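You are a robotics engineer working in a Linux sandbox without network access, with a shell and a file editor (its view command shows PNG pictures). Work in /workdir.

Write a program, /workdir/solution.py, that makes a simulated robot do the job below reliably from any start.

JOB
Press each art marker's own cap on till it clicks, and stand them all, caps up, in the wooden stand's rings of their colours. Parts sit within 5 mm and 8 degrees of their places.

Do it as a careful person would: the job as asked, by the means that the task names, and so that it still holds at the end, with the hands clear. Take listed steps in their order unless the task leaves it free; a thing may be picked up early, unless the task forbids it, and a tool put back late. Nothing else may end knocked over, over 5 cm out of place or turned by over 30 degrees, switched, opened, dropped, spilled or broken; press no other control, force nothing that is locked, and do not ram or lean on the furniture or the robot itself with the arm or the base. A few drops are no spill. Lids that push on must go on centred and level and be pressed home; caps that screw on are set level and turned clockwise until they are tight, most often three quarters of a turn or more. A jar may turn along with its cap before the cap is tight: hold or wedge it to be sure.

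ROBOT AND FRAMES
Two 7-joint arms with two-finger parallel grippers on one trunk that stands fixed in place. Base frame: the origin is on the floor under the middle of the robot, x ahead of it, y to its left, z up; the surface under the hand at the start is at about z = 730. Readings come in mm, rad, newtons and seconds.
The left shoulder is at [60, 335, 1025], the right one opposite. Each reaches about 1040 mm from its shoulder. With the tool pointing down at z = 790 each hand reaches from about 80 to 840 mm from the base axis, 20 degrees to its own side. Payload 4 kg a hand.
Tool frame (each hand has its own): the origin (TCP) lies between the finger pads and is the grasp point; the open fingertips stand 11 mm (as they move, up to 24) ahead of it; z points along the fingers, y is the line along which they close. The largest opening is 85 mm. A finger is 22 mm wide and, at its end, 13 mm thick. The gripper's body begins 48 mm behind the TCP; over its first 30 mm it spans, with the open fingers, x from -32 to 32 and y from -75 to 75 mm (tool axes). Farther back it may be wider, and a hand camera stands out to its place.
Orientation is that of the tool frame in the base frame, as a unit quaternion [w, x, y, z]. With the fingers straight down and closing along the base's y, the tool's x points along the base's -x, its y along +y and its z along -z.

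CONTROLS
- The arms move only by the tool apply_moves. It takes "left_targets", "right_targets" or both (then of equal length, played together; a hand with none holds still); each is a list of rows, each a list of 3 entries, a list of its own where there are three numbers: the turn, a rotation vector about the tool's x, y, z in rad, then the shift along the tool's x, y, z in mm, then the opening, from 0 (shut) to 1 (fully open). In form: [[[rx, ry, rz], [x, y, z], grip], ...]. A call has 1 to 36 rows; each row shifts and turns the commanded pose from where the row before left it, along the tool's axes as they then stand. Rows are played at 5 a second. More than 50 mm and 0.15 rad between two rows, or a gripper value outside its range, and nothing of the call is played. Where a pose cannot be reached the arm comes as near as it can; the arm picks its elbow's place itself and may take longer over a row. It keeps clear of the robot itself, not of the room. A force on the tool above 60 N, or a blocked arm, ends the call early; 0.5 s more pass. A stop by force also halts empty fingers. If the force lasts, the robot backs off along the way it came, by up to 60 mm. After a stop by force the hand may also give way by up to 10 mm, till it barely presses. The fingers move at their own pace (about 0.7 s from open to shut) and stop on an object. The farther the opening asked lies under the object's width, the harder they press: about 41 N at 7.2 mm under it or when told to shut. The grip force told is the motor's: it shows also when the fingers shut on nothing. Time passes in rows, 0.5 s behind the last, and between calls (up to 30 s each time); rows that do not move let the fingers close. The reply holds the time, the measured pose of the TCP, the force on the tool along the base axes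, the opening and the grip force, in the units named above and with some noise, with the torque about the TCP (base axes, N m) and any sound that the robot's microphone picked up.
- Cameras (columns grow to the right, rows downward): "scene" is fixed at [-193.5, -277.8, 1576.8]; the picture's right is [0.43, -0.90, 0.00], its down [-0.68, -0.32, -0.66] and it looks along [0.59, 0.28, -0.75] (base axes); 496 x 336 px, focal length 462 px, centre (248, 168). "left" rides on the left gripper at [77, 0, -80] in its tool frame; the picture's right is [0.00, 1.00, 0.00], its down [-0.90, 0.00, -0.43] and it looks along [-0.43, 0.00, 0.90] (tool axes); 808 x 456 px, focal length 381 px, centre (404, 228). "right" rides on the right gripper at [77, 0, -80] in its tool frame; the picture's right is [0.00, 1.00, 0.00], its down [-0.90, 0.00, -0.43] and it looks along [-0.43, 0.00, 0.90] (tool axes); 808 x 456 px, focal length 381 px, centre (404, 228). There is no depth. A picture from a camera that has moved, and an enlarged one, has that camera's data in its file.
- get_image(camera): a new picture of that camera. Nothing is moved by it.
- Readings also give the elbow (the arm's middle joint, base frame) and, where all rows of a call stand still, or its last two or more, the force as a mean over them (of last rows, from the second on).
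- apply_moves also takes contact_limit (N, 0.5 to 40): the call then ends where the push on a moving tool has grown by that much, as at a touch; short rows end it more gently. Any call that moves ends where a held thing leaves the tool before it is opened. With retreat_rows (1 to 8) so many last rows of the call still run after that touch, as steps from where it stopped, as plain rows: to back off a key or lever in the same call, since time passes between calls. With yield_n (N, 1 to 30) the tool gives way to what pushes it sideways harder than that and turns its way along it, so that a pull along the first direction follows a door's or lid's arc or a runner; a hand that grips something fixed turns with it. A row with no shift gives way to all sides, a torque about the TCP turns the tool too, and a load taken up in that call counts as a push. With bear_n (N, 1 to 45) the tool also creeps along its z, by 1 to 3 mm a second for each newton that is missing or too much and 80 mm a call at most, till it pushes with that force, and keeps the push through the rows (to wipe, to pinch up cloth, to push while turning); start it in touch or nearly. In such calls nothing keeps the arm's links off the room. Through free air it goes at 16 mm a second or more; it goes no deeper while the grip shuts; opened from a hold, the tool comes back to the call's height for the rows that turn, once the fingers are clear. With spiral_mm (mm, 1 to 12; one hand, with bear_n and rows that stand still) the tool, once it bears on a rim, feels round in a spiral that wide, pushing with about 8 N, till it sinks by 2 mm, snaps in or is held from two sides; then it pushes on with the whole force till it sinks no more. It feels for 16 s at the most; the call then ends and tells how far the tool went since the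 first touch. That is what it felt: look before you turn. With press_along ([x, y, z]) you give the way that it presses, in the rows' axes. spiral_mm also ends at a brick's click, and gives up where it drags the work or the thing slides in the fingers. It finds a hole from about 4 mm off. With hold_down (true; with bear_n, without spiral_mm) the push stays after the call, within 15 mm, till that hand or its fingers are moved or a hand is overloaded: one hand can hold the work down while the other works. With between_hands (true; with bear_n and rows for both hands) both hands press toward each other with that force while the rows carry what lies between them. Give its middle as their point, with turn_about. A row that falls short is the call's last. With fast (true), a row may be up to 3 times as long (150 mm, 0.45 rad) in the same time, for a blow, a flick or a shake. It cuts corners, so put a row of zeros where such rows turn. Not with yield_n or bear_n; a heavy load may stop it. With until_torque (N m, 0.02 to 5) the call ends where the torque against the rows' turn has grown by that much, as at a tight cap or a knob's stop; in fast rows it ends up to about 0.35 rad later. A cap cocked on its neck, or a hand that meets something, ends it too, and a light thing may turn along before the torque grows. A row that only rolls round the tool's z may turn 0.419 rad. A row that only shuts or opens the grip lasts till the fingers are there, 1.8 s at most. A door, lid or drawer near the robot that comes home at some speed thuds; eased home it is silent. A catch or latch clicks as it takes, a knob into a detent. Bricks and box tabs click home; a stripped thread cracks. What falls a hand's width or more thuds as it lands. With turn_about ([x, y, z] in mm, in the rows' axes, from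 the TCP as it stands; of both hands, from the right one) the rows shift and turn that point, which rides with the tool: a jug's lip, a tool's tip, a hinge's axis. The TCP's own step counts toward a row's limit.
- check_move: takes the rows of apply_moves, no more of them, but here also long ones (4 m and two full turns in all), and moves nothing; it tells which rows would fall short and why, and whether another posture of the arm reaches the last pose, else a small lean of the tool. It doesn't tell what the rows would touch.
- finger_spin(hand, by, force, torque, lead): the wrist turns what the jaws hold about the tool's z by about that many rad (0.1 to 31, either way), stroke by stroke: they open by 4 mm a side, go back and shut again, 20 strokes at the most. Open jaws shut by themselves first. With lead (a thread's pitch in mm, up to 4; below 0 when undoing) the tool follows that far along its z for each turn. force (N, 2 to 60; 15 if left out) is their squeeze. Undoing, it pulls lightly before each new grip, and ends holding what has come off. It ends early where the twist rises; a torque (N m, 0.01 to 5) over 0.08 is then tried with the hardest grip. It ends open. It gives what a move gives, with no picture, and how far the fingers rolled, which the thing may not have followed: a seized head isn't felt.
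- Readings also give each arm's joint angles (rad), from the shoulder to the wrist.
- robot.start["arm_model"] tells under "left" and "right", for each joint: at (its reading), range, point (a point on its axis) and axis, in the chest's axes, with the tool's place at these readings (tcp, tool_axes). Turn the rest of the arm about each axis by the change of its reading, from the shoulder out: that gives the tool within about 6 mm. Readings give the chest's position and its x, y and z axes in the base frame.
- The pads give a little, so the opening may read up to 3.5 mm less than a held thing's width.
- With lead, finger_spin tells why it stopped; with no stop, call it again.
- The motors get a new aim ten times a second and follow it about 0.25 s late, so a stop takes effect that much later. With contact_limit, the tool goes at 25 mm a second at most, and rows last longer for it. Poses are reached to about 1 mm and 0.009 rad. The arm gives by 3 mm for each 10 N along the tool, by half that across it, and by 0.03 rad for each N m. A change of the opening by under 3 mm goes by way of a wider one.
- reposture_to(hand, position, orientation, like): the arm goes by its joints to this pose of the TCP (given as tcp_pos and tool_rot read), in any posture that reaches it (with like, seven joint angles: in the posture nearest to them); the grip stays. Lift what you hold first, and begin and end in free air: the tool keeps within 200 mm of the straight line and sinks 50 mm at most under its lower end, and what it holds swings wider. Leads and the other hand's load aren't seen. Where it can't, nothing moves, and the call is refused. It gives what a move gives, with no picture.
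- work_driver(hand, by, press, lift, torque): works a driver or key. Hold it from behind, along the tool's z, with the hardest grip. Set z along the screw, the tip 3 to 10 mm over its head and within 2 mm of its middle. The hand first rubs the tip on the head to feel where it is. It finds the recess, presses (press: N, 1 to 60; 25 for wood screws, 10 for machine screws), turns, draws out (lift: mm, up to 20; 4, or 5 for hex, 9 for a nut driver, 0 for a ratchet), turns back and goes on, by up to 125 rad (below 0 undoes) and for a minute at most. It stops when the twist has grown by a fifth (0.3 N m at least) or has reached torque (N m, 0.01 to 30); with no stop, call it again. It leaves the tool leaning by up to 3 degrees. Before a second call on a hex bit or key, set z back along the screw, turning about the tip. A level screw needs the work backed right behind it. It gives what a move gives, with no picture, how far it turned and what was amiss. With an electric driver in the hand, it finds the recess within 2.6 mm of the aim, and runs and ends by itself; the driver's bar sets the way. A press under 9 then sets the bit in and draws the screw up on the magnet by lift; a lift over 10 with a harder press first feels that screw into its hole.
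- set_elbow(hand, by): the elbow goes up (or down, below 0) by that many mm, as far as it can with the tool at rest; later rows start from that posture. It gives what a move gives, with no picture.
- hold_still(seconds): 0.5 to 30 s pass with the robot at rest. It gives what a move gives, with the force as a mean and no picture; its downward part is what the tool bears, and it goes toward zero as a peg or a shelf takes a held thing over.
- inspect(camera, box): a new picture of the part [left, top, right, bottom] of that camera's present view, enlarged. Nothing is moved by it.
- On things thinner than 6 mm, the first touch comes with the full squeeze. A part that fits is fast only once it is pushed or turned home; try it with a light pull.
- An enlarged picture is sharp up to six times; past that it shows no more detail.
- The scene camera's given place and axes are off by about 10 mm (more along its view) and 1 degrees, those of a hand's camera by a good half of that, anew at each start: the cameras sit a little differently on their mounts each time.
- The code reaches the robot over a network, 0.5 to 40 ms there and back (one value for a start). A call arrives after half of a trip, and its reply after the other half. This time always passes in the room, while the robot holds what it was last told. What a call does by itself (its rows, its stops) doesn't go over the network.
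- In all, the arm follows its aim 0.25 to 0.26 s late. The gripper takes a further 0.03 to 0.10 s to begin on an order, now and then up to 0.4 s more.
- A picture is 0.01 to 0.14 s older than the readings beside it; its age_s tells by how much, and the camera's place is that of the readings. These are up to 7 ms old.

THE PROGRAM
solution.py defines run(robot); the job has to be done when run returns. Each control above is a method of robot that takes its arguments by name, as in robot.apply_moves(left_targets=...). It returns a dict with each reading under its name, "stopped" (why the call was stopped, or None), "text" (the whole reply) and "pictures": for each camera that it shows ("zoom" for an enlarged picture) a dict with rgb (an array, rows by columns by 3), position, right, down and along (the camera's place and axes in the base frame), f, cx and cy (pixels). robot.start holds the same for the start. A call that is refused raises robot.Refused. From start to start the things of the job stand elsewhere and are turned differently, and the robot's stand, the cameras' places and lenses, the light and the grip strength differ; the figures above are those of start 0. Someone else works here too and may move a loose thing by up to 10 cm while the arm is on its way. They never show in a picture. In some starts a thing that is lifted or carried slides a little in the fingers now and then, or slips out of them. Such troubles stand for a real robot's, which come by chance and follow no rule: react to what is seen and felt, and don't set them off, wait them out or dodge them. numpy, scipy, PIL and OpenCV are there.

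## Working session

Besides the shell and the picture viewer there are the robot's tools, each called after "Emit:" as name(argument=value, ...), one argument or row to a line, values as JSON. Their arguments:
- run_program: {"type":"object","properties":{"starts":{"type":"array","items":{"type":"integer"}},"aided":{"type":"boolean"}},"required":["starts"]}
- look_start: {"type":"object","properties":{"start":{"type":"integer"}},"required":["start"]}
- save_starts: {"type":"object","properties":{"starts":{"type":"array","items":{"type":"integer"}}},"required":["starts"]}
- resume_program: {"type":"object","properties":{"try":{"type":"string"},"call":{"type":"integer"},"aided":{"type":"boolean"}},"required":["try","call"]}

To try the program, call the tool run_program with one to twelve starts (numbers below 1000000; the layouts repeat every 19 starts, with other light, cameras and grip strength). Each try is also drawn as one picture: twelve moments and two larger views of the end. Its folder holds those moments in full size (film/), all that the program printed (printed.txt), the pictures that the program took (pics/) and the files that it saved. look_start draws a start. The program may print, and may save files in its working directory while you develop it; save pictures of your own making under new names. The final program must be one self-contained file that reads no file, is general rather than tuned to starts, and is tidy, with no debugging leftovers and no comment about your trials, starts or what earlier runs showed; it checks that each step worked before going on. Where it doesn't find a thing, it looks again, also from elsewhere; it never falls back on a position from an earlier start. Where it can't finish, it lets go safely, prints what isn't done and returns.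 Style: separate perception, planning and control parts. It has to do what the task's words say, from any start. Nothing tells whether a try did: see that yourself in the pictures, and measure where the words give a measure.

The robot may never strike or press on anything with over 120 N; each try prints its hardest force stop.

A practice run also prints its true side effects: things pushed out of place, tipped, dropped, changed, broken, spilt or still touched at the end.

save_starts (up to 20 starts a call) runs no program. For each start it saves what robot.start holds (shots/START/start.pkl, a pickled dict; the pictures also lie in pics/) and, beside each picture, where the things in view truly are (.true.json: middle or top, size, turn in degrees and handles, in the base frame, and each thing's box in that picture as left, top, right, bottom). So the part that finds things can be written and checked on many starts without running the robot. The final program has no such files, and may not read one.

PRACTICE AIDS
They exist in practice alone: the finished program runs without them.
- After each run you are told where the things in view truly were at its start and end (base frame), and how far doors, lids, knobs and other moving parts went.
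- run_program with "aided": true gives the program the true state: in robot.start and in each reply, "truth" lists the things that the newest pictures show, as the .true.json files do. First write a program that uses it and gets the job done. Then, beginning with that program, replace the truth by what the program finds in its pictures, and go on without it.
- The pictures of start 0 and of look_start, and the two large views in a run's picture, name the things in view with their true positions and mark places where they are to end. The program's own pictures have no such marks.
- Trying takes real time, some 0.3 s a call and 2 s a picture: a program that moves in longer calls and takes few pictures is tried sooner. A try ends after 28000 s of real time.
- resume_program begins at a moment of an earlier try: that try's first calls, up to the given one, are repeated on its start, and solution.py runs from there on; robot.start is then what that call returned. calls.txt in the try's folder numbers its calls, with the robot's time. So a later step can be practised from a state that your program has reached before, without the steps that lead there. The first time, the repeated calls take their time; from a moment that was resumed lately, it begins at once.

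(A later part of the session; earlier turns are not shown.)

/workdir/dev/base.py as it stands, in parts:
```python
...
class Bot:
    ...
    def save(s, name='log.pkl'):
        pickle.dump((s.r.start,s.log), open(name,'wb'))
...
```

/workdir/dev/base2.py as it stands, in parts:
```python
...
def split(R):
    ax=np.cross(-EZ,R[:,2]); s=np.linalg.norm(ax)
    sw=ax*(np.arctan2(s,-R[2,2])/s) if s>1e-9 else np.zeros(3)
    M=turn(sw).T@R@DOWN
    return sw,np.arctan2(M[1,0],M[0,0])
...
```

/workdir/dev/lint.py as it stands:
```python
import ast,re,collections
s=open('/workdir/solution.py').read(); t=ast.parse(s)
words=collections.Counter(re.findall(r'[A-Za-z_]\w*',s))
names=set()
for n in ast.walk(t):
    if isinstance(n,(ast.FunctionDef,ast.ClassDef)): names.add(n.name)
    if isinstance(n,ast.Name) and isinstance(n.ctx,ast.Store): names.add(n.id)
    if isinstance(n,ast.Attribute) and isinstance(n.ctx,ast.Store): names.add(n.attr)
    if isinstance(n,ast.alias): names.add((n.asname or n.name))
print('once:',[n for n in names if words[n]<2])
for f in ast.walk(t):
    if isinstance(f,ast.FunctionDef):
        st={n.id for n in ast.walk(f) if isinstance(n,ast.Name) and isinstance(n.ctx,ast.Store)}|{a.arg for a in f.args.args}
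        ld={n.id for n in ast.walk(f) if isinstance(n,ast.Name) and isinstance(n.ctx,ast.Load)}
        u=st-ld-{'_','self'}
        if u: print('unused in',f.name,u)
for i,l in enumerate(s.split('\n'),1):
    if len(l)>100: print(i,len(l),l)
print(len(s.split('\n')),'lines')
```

```bash
cd /workdir; cat > dev/ends.py <<'EOF'
import sys, glob
from PIL import Image, ImageDraw
run=sys.argv[1]; out=sys.argv[2]
ds=sorted(glob.glob(f'runs/{run}_start*'))
W,H=520,350
im=Image.new('RGB',(W*4,H*3))
for i,d in enumerate(ds):
    f=sorted(glob.glob(d+'/film/*.png'))[-1]
    a=Image.open(f).convert('RGB')
    print(d,a.size)
    a=a.resize((W,H),Image.LANCZOS)
    ImageDraw.Draw(a).text((4,4),d[-7:],fill=(255,255,0))
    im.paste(a,((i%4)*W,(i//4)*H))
im.save(out)
W,H=520,294
im=Image.new('RGB',(W*4,H*3))
for i,d in enumerate(ds):
    f=sorted(glob.glob(d+'/pics/*.png'))[-1]
    a=Image.open(f).convert('RGB').resize((W,H),Image.LANCZOS)
    ImageDraw.Draw(a).text((4,4),d[-7:]+' '+f.split('/')[-1],fill=(255,255,0))
    im.paste(a,((i%4)*W,(i//4)*H))
im.save(out.replace('.png','_hand.png'))
EOF
python3 dev/ends.py 020 dev/ends020.png; sed -n 1315,1775p solution.py
```

```text
runs/020_start69 (640, 400)
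runs/020_start70 (640, 400)
runs/020_start71 (640, 400)
runs/020_start72 (640, 400)
runs/020_start73 (640, 400)
runs/020_start74 (640, 400)
runs/020_start75 (640, 400)
runs/020_start76 (640, 400)
runs/020_start77 (640, 400)
runs/020_start78 (640, 400)
runs/020_start79 (640, 400)
runs/020_start80 (640, 400)
# Where to try a marker's tail, from the middle of its ring, till it goes in.
TAIL_OFFSETS = np.concatenate([np.zeros((1, 3)), 3.2 * level(rad([0, 180, 60, 240, 120, 300]))])


class Job:
    def __init__(self, robot):
        self.arms = Arms(robot)
        self.stand = None
        self.lying, self.first_seen, self.last_seen = {}, {}, {}
        self.held, self.taken_at = {hand: None for hand in HANDS}, {}
        self.capped, self.standing = set(), []

    # ---- Getting about ----

    def go(self, goals):
        """Takes one hand or both up above all that is on the table, across, and down to a pose."""
        paths = {}
        for hand, goal in goals.items():
            held, pose = self.held[hand], self.arms.pose(hand)
            hangs = held and held.hangs
            up = pose.raised_to(HANGING_HEIGHT) if hangs else pose.backed_to(TRAVEL_HEIGHT)
            paths[hand] = [up, goal.backed_to(TRAVEL_HEIGHT)]
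        self.arms.move(paths, slack=40.0)
        for hand, goal in goals.items():
            if goal.R[2, 2] < -0.85 and not self.held[hand]:
                self.arms.relax(hand)
        self.arms.move({hand: [goal] for hand, goal in goals.items()})

    def make_way(self, hand, y):
        """Takes a hand aside, if need be, so that the other one can work at this y."""
        pose = self.arms.pose(hand)
        if SIDE[hand] * (pose.p[1] - y) < 290:
            place = np.array([np.clip(pose.p[0], 380, 560), y + 310 * SIDE[hand], 1030.0])
            self.go({hand: Pose(place, axes_from(EX, -EZ))})

    def travel(self, hand, goal):
        self.make_way(OTHER[hand], goal.p[1])
        self.go({hand: goal})

    def view(self, hand, target, distance=380.0, heading=0.0):
        self.travel(hand, plan_view(hand, target, distance, heading))
        return self.arms.look(hand)

    def obstacles(self):
        return stand_obstacles(self.stand, self.standing)

    # ---- Looking ----

    def survey(self):
        """Finds the stand, learns how the cameras sit, and notes where the things lie."""
        self.arms.move({hand: [self.arms.pose(hand).raised_to(1080),
                               Pose(np.array([330.0, 170 * SIDE[hand], 1080.0]), DOWN)]
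                        for hand in HANDS})
        overview = {hand: self.arms.look(hand) for hand in HANDS}
        self.stand = find_stand(overview["left"]) or find_stand(overview["right"])
        places = [np.array([x, y, TABLE]) for x in (450, 700) for y in (0, 300, -300)]
        while self.stand is None and places:
            place = places.pop(0)
            self.stand = find_stand(self.view("left" if place[1] >= 0 else "right", place))
        if self.stand is None:
            raise Mishap("the stand was not found")
        for hand in HANDS:
            self.learn_camera(hand, overview[hand])
        for hand in HANDS:
            for colour in COLOURS:
                self.note(overview[hand], colour, MARKER if hand == "left" else CAP, CLEAR)

    def learn_camera(self, hand, overview):
        shots = [overview]
        for heading in rad([-90, 0, -45, -135]) * SIDE[hand]:
            shots.append(self.view(hand, self.stand.pose.p + 50 * EZ, 330.0, heading))
            if len(shots) >= 3 and calibrate(self.arms.cameras[hand], shots):
                break
        self.stand = find_stand(shots[-1]) or self.stand

    def note(self, shot, colour, kind, least_score):
        """Looks for a lying thing in a picture and keeps its place. Returns it, or None."""
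        rod = find_lying(shot, colour, kind, self.stand, least_score)
        known = self.lying.get((colour, kind))
        if known and kind == CAP:
            rod = find_upright(shot, known, rod) or rod
        if rod and kind == CAP:
            same = known and abs(known.axis @ rod.axis) > 0.7
            likely = known.axis if same else rod.middle - SHOULDERS["right"]
            rod = rod if rod.axis @ likely > 0 else rod.reversed()
        if rod:
            self.lying[colour, kind] = rod
            self.first_seen.setdefault((colour, kind), rod.middle)
        return rod

    def search(self, colour, kind):
        """Looks from one place after another for a thing that is not where it was thought to be."""
        known = self.lying.pop((colour, kind), None)
        last = known.middle if known else self.last_seen.get((colour, kind))
        side = SIDE[HAND_FOR[kind]]
        places = [] if last is None else [np.append(last[:2], TABLE)]
        places += [np.array([np.clip(self.stand.x + dx, 280, 760), self.stand.y + side * dy, TABLE])
                   for dy in (230, 0, -230, 460, -460) for dx in (-90, 110)]
        for heading, least_score in ((0.0, CLEAR), (rad(-90), FAIR)):
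            for place in places:
                hand = "left" if place[1] > self.stand.y else "right"
                shot = self.view(hand, place, heading=heading * SIDE[hand])
                if self.note(shot, colour, kind, least_score):
                    return
        if kind == CAPPED:
            self.capped.discard(colour)
        raise DeadEnd(f"the {kind} was not found")

    def check_grip(self, hand):
        if self.arms.width(hand) < EMPTY:
            raise Mishap(f"the {self.held[hand].kind} has left the {hand} hand")

    def check_hold(self, hand):
        """Measures how the thing sits in a hand's fingers, if that shows. Returns the picture.

        A marker or cap that has slid is laid down, to be taken up afresh.
        """
        self.check_grip(hand)
        shot, last = self.arms.look(hand), self.held[hand]
        held = self.held[hand] = find_held(shot, last) or last
        self.last_seen[held.colour, held.kind] = shot.tool.p
        if has_slid(last, held):
            if held.kind != CAPPED:
                self.lay_down(hand)
            raise Mishap(f"the {held.kind} had slid in the {hand} hand")
        return shot

    def in_hand(self, hand):
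        return self.held[hand].carried(self.arms.pose(hand))

    # ---- Taking up and laying down ----

    def approach(self, colour, kind):
        """Brings a hand over a thing, looking again till it is seen close by. Returns the grasp."""
        earlier, clutter = [], np.zeros((0, 4))
        for _ in range(6):
            if (colour, kind) not in self.lying:
                self.search(colour, kind)
            rod = self.lying[colour, kind]
            grasp = choose_grasp(rod, np.concatenate([self.obstacles(), clutter]))
            if grasp.gap < -5:
                self.last_seen[colour, kind] = self.lying.pop((colour, kind)).middle
                raise DeadEnd(f"there is no room to take the {kind}")
            if self.held[grasp.hand]:
                self.lay_down(grasp.hand)
            self.arms.openings[grasp.hand] = grasp.opening
            if earlier and grasp.is_like(earlier[-1]):
                return grasp
            self.travel(grasp.hand, plan_hover(rod, grasp))
            if len(earlier) == 2:
                return grasp
            earlier.append(grasp)
            shot = self.arms.look(grasp.hand)
            self.check_stand(shot)
            if self.note(shot, colour, kind, FAINT) is None:
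                self.search(colour, kind)
                earlier = []
            clutter = spheres(find_clutter(shot, self.lying[colour, kind]), 1.0)
        raise Mishap(f"the {kind} was not seen from close by")

    def grip(self, grasp, rod):
        """Comes down on a rod, sees that it is still there, and shuts the fingers on it."""
        hand, pose = grasp.hand, grasp.pose
        self.arms.move({hand: [pose.backed(90), pose.backed(50)]}, 30.0)
        if self.arms.feel(hand, pose.backed(24).p - self.arms.pose(hand).p, 4.0, 5.0):
            raise Mishap(f"the fingers met something above the {rod.kind}")
        self.arms.settle(hand, pose.backed(24), point=fingertip(grasp.opening) * EZ)
        shot = grasp.needed and self.arms.look(hand)
        if shot and not shows_lying(shot, rod):
            if rod.kind == CAP:
                self.lying[rod.colour, CAP] = find_upright(shot, rod, None) or rod
            raise Mishap(f"the {rod.kind} did not lie in its place")
        self.arms.feel(hand, 27 * pose.R[:, 2], 4.0)
        if self.arms.pose(hand).p[2] > pose.p[2] + 4:
            raise Mishap(f"the fingers met something beside the {rod.kind}")
        if abs(self.arms.set_opening(hand, 0) - grasp.width) > 3.5:
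            self.arms.set_opening(hand, grasp.opening)
            raise Mishap(f"the fingers did not close on the {rod.kind}")

    def pick_up(self, colour, kind):
        """Takes a thing from the table in whichever way it can be taken. Returns the grasp."""
        grasp = self.approach(colour, kind)
        hand, pose = grasp.hand, grasp.pose
        try:
            self.grip(grasp, self.lying[colour, kind])
            self.held[hand] = self.lying.pop((colour, kind)).carried(self.arms.pose(hand).inverse())
            self.taken_at[hand], self.last_seen[colour, kind] = pose, pose.p
        finally:
            self.arms.move({hand: [pose.backed(HOVER)]}, 30.0)
        return grasp

    def fetch(self, colour, kind):
        """Gets a thing into its hand, front end toward the camera, or a step nearer to that."""
        grasp = self.pick_up(colour, kind)
        hand = grasp.hand
        if grasp.needed:
            shot = self.check_hold(hand)
            if kind != CAP or shows_mouth(shot, self.in_hand(hand)):
                return
            self.held[hand] = self.held[hand].reversed()
        self.lay_down(hand)

    def lay_down(self, hand):
        """Lays what a hand holds on a free part of the table, about where it lay at first."""
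        if self.held[hand].hangs:
            self.hand_back()
            hand = "left"
        held = self.held[hand]
        x, y, _ = self.first_seen[held.colour, CAP if held.kind == CAP else MARKER]
        home = np.array([x, SIDE[hand] * max(SIDE[hand] * y, -100.0), TABLE])
        shots = [self.view(hand, home + [0.0, SIDE[hand] * dy, 0.0]) for dy in (-60, 100)]
        pose = plan_lay_down(hand, held, home, find_taken(shots, home), self.obstacles())
        if pose is None:
            raise Mishap(f"there is no place to lay the {held.kind} down")
        self.set_down(hand, pose)

    def put_back(self, hand):
        """Sets down what a hand holds where that hand last took a thing."""
        pose = self.taken_at[hand]
        rod = self.held[hand].carried(pose)
        self.set_down(hand, pose.shifted(max(TABLE - min(rod.origin[2], rod.end[2]), 0.0) * EZ))

    def set_down(self, hand, pose):
        """Lowers what a hand holds from above a pose till it touches, lets it go, and leaves it."""
        self.travel(hand, pose.shifted(50 * EZ))
        self.check_grip(hand)
        if not self.arms.feel(hand, -70 * EZ, 3.0):
            raise Mishap("the table was not felt")
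        rod = self.in_hand(hand)
        self.arms.set_opening(hand, self.arms.width(hand) + 9)
        self.held[hand], self.lying[rod.colour, rod.kind] = None, rod.laid()
        self.arms.move({hand: [self.arms.pose(hand).backed(HOVER)]}, 30.0)

    # ---- Capping ----

    def try_cap(self, force):
        """Lines the cap up and pushes it on. Returns whether it clicked; if not, takes it off."""
        self.check_hold("left")
        shot = self.check_hold("right")
        marker, cap = self.in_hand("left"), self.held["right"]
        marker = find_offered(shot, marker, self.arms.pose("left").R[:, 1]) or marker
        self.held["left"] = marker.carried(self.arms.pose("left").inverse())
        in_line = cap.placed(marker.at(LENGTH[MARKER] + 5 + LENGTH[CAP]), -marker.axis)
        start = pose_holding(cap, in_line, self.arms.pose("right").R[:, 1])
        self.arms.settle("right", start, SLOW, cap.end)
        self.arms.sounds = ""
        self.arms.feel("right", -(40 + 1.5 * force) * marker.axis, force)
        if "snap" in self.arms.sounds:
            return True
        self.arms.move({"right": [start, start.shifted(15 * marker.axis)]}, SLOW)
        return False

    def press_cap(self):
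        """Brings cap and marker together and presses the cap on till it clicks."""
        poses = plan_capping(self.held["left"], self.held["right"], self.stand, 25.0)
        self.make_way("right", poses["left"].p[1] + 60)
        self.go({hand: poses[hand].backed(70) for hand in HANDS})
        self.arms.lift_elbow("right")
        self.arms.move({hand: [poses[hand]] for hand in HANDS})
        if not (self.try_cap(10.0) or self.try_cap(14.0)):
            self.empty_hands()
            raise Mishap("the cap did not click")
        self.held["left"].kind, self.held["right"] = CAPPED, None
        self.capped.add(self.held["left"].colour)
        self.arms.set_opening("right", 40)
        self.arms.move({"right": [self.arms.pose("right").backed(90)]}, 25.0)

    # ---- From hand to hand ----

    def pass_on(self, giver, approach, width):
        """The other hand comes in by this shift and grips the marker, and the giver lets go."""
        taker = OTHER[giver]
        outside, opening = self.arms.pose(taker), self.arms.openings[taker]
        if self.arms.feel(taker, approach, 4.0, 5.0) \
                or abs(self.arms.set_opening(taker, 0) - width) > 3.5:
            self.arms.set_opening(taker, opening)
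            self.arms.move({taker: [outside, outside.shifted(-approach)]})
            raise Mishap(f"the {taker} hand did not get hold of the marker")
        self.held[taker] = self.in_hand(giver).carried(self.arms.pose(taker).inverse())
        self.held[giver] = None
        self.arms.set_opening(giver, 40)
        self.arms.move({giver: [self.arms.pose(giver).backed(90)]}, 25.0)

    def hand_over(self):
        """The right hand takes the capped marker from the left one, by the end of its cap."""
        wanted = choose_hanging(self.held["left"].colour, self.stand, self.standing)
        offer = plan_offer(self.held["left"], self.stand)
        capped = self.held["left"].carried(offer)
        closing = plan_takeover(wanted, capped)
        self.arms.openings["right"] = 36.0
        self.make_way("right", offer.p[1] + 150)
        waiting = pose_holding(wanted, capped.shifted(110 * capped.axis), closing)
        self.arms.move({"left": [self.arms.pose("left").raised_to(TRAVEL_HEIGHT), offer],
                        "right": [waiting]})
        self.check_hold("left")
        capped = self.in_hand("left")
        outside = pose_holding(wanted, capped.shifted(32 * capped.axis), closing)
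        self.arms.settle("right", outside, point=wanted.end)
        self.pass_on("left", -32 * capped.axis, 2 * CAP_RADIUS)

    def hand_back(self):
        """The left hand takes the hanging marker back by its barrel."""
        held = self.held["right"]
        taking = plan_offer(crosswise(held.colour), self.stand)
        capped = crosswise(held.colour).carried(taking)
        giving = pose_holding(held, capped, plan_takeover(held, capped))
        self.travel("right", giving.shifted(50 * EZ))
        self.arms.openings["left"] = 70.0
        self.arms.move({"right": [giving]})
        self.go({"left": taking.backed(60)})
        self.check_grip("right")
        self.pass_on("right", 60 * taking.R[:, 2], 2 * BARREL_RADIUS)

    # ---- Standing up ----

    def check_stand(self, shot):
        """Takes the stand's place from a picture, if it shows it. Returns how far off it was."""
        seen = find_stand(shot)
        if seen is None:
            return 0.0
        last, self.stand = self.stand, seen
        return max(np.linalg.norm(seen.ring(colour) - last.ring(colour)) for colour in COLOURS)

    def tail_above_ring(self, height, closing):
        held = self.held["right"]
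        goal = self.stand.seat(held.colour).shifted((HOLE_DEPTH + height) * EZ)
        return pose_holding(held, goal, closing)

    def bring_over_ring(self):
        """Measures marker and stand, and hangs it over its ring. Returns the closing direction."""
        held = self.held["right"]
        _, closing = plan_insertion(held, self.stand, self.standing)
        over = plan_over_ring(held, self.stand, closing)
        self.make_way("left", over.p[1])
        self.travel("right", plan_sighting(over, held, self.stand, self.standing))
        self.check_stand(self.check_hold("right"))
        held = self.held["right"]
        if not hangs_well(held):
            self.hand_back()
            raise Mishap("the marker hung badly in the fingers")
        _, closing = plan_insertion(held, self.stand, self.standing)
        self.arms.move({"right": [plan_over_ring(held, self.stand, closing),
                                  self.tail_above_ring(25, closing)]}, 30.0)
        self.check_grip("right")
        return closing

    def lower_into_ring(self, closing):
        """Lowers the marker by feel to the bottom of its hole; where it meets the rim, anew."""
        held = self.held["right"]
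        for offset in TAIL_OFFSETS:
            start = self.tail_above_ring(12, closing).shifted(offset)
            self.arms.settle("right", start, SLOW, held.origin)
            self.arms.feel("right", -(HOLE_DEPTH + 26) * EZ, 4.0)
            self.check_grip("right")
            depth = self.stand.ring(held.colour)[2] - self.in_hand("right").origin[2]
            if -12 < depth - HOLE_DEPTH < 7:
                return
            self.arms.move({"right": [start]}, SLOW)
        self.check_stand(self.view("left", self.stand.pose.p + 50 * EZ, 330.0, rad(-90)))
        raise Mishap("the marker did not go into its ring")

    def stand_up(self):
        """Stands the marker in the right hand in its ring, lets it go, and sees that it stands."""
        colour = self.held["right"].colour
        closing = self.bring_over_ring()
        shot = self.arms.look("right")
        if self.check_stand(shot) > 8 or shows_shifted(shot, self.held["right"]):
            closing = self.bring_over_ring()
        self.lower_into_ring(closing)
        self.arms.set_opening("right", CAP_OPENING)
        self.held["right"] = None
        self.standing.append(colour)
        self.arms.move({"right": [self.arms.pose("right").shifted(70 * EZ)]}, 20.0)
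        if not shows_standing(self.arms.look("right"), self.stand.seat(colour)):
            self.inspect([colour])

    def inspect(self, colours):
        """Looks from several sides whether these markers stand, and keeps the result."""
        doubtful = list(colours)
        for hand, heading in (("right", 90), ("left", -90), ("right", 30), ("left", -30)):
            if not doubtful:
                break
            shot = self.view(hand, self.stand.pose.p + 90 * EZ, 300.0, rad(heading))
            self.check_stand(shot)
            doubtful = [colour for colour in doubtful
                        if not shows_standing(shot, self.stand.seat(colour))]
        self.standing = [colour for colour in COLOURS
                         if colour in [*self.standing, *colours] and colour not in doubtful]

    # ---- The whole ----

    def attempt(self, step, *arguments):
        """Does a step and notes what has left the fingers. Returns what went wrong, or None."""
        trouble = None
        try:
            step(*arguments)
        except Mishap as mishap:
            trouble = mishap
            print(f"A step did not work: {mishap}.")
        for hand, held in self.held.items():
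            if held and self.arms.width(hand) < EMPTY:
                print(f"The {held.colour} {held.kind} slipped out of the {hand} hand.")
                self.held[hand] = None
                self.arms.wait(2.0)
        return trouble

    def next_step(self, colour):
        left, right = (self.held[hand] and self.held[hand].kind for hand in HANDS)
        if right == CAPPED:
            self.stand_up()
        elif left == CAPPED:
            self.hand_over()
        elif colour in self.capped:
            self.fetch(colour, CAPPED)
        elif left == MARKER and right == CAP:
            self.press_cap()
        else:
            self.fetch(colour, CAP if left == MARKER else MARKER)

    def empty_hands(self):
        for put_down in 3 * [self.lay_down] + 2 * [self.put_back]:
            for hand in HANDS:
                if self.held[hand]:
                    self.attempt(put_down, hand)
        if any(self.held.values()):
            raise Mishap("a hand could not be emptied")

    def finish(self, colour):
        """Works on one colour till its marker stands or too much has gone wrong."""
        mishaps = 0
        for _ in range(4 * ATTEMPTS):
            if colour in self.standing or mishaps >= ATTEMPTS:
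                break
            trouble = self.attempt(self.next_step, colour)
            mishaps += ATTEMPTS if isinstance(trouble, DeadEnd) else bool(trouble)
        self.empty_hands()

    def run(self):
        self.survey()
        for _ in range(ROUNDS):
            todo = [colour for colour in COLOURS if colour not in self.standing]
            if not todo:
                break
            while todo:
                colour = next_colour(todo, list(self.lying.values()), self.stand, self.standing)
                todo.remove(colour)
                self.finish(colour)
            self.attempt(self.inspect, COLOURS)
        for hand in HANDS:
            self.make_way(hand, self.stand.y)


def run(robot):
    job = Job(robot)
    try:
        job.run()
    except Mishap as mishap:
        print(f"Stopped: {mishap}")
    missing = [colour for colour in COLOURS if colour not in job.standing]
    print("Not done: " + ", ".join(missing) if missing else "All markers are capped and stand.")
```

View /workdir/dev/ends020_hand.png

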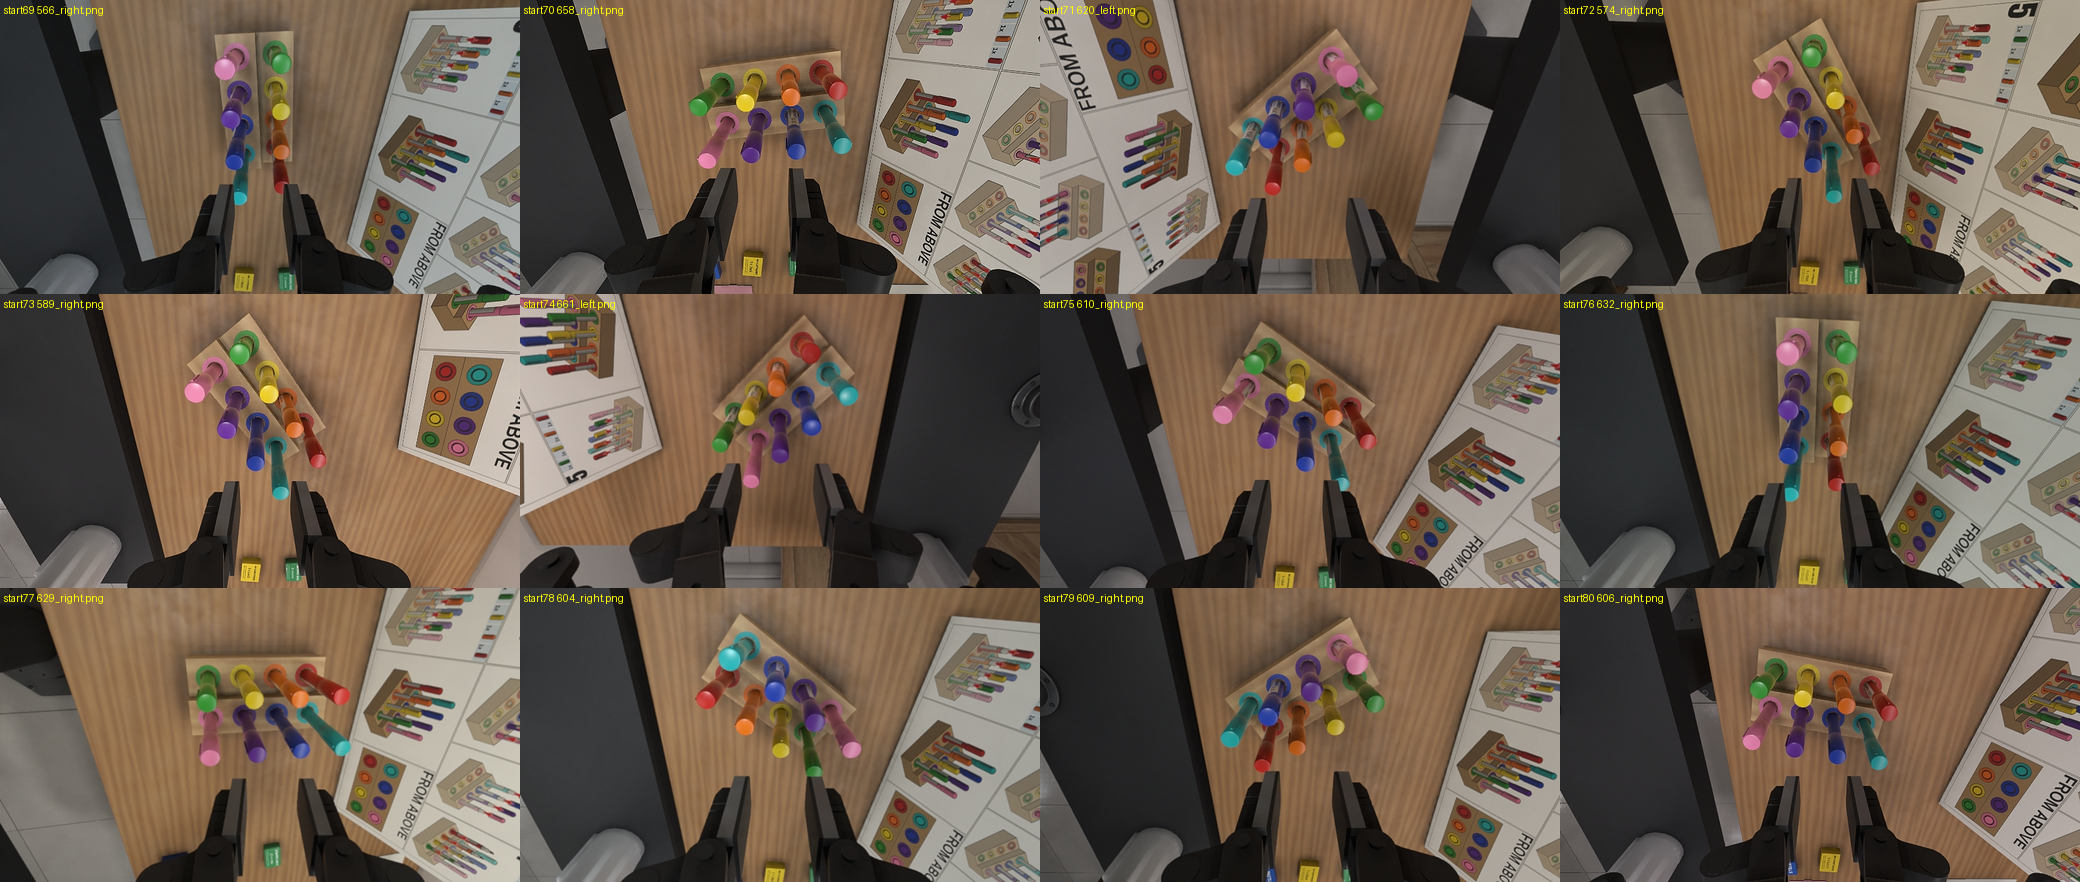

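```bash
cd /workdir; python3 - <<'EOF'
import glob
from PIL import Image, ImageDraw
ds=sorted(glob.glob('runs/019_start*'))
W,H=480,310
im=Image.new('RGB',(W*4,H*3))
for i,d in enumerate(ds):
    a=Image.open(d+'/film.png').convert('RGB').crop((972,400,1268,600)).resize((W,H),Image.LANCZOS)
    ImageDraw.Draw(a).text((60,4),d[-7:],fill=(255,255,0))
    im.paste(a,((i%4)*W,(i//4)*H))
im.save('dev/ends019.png')
EOF
for d in runs/019_* runs/020_*; do cmp -s $d/solution.py solution.py || echo "DIFF $d"; done
grep -H -v "^All markers" runs/019_*/printed.txt runs/020_*/printed.txt | sed 's#/printed.txt##' | cut -c1-150; grep -l "^All markers" runs/019_*/printed.txt runs/020_*/printed.txt | wc -l; python3 dev/lint.py 2>&1 | tail -3; grep -n "open(\|truth\|pickle\|imwrite\|\.save" solution.py
```

```text
runs/019_start62:A step did not work: the marker did not lie in its place.
runs/019_start64:A step did not work: the marker did not lie in its place.
runs/019_start64:A step did not work: a move ended early: stopped in row 13 (left hand): the held thing left the tool; the commanded pose is now the m
runs/019_start64:The pink marker slipped out of the left hand.
runs/019_start66:A step did not work: the marker did not lie in its place.
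runs/019_start66:A step did not work: the fingers met something above the marker.
runs/019_start66:A step did not work: the fingers met something above the marker.
runs/019_start66:A step did not work: the fingers met something beside the marker.
runs/020_start70:A step did not work: the marker did not lie in its place.
runs/020_start70:A step did not work: a move ended early: stopped in row 15 (right hand): the held thing left the tool; the commanded pose is now the 
runs/020_start70:The teal capped marker slipped out of the right hand.
runs/020_start71:A step did not work: the marker did not lie in its place.
runs/020_start74:A step did not work: the marker did not go into its ring.
runs/020_start74:A step did not work: the capped marker had slid in the right hand.
runs/020_start75:A step did not work: a move ended early: stopped in row 12 (left hand): the held thing left the tool; the commanded pose is now the m
runs/020_start75:The pink marker slipped out of the left hand.
runs/020_start76:A step did not work: the capped marker had slid in the right hand.
runs/020_start76:A step did not work: the capped marker had slid in the right hand.
runs/020_start77:A step did not work: the cap had slid in the right hand.
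runs/020_start77:A step did not work: the cap had slid in the right hand.
runs/020_start79:A step did not work: the marker did not lie in its place.
runs/020_start80:A step did not work: the right hand did not get hold of the marker.
24
once: ['__getitem__']
1775 lines
```

View /workdir/dev/ends019.png

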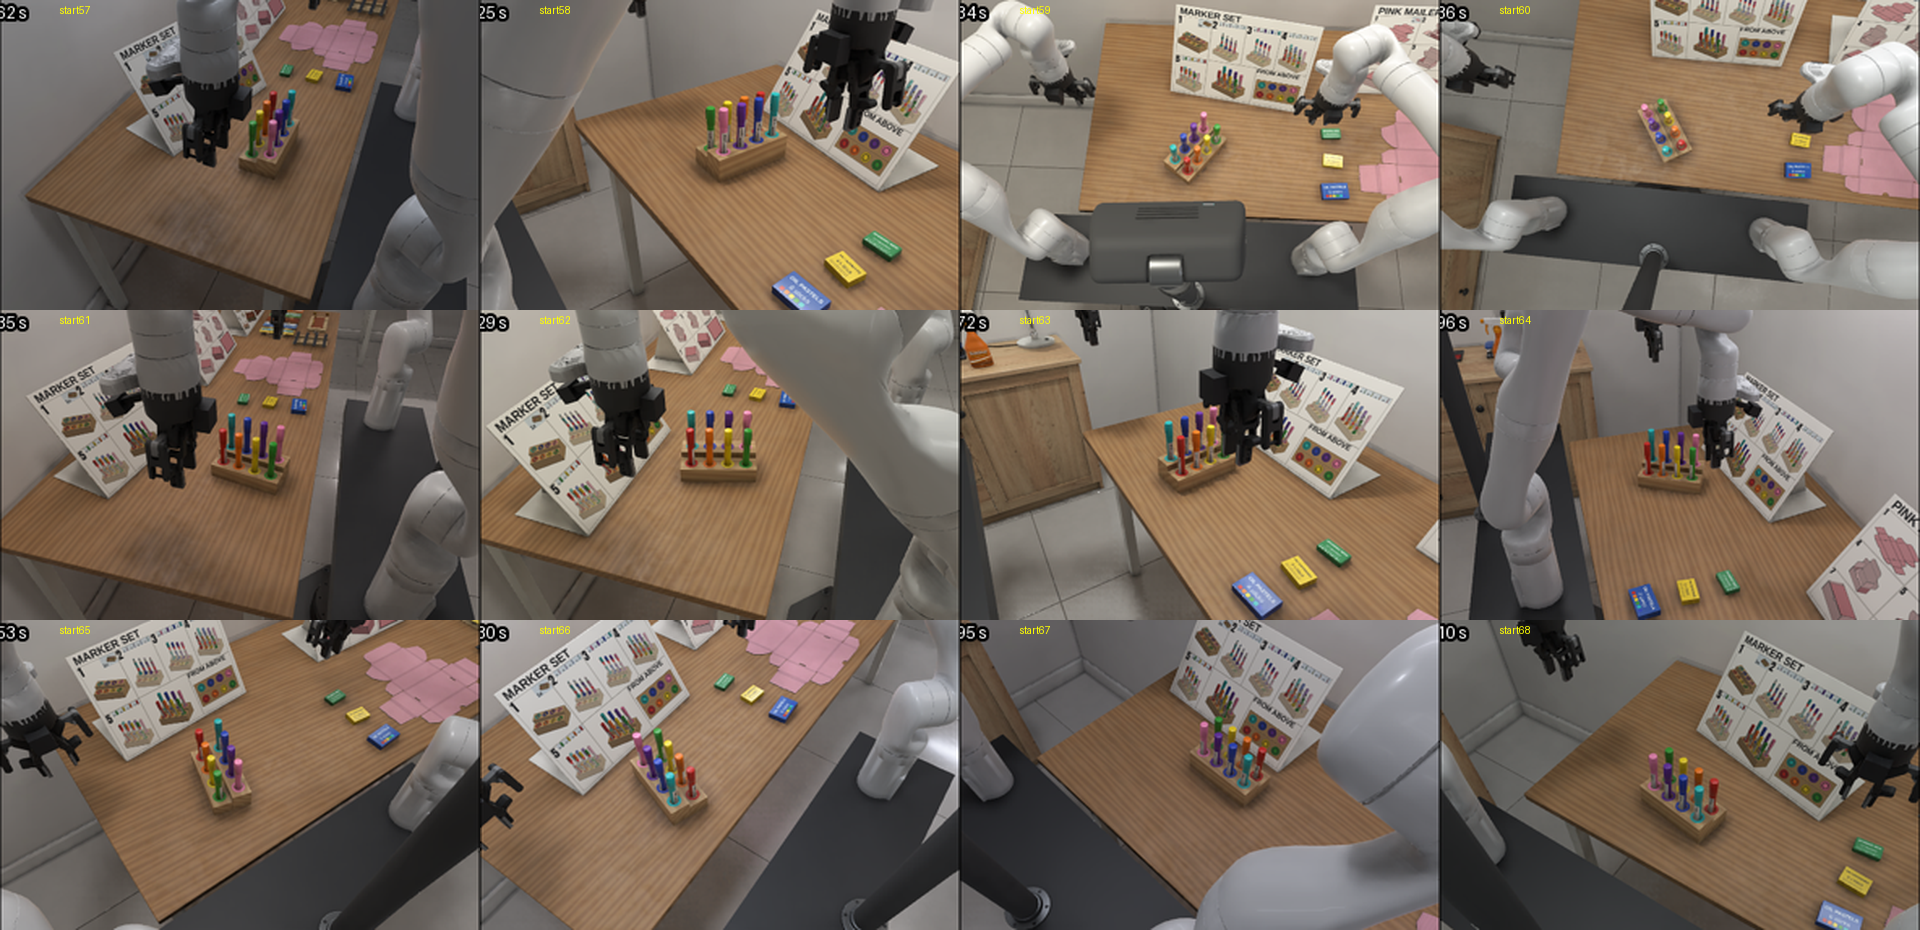

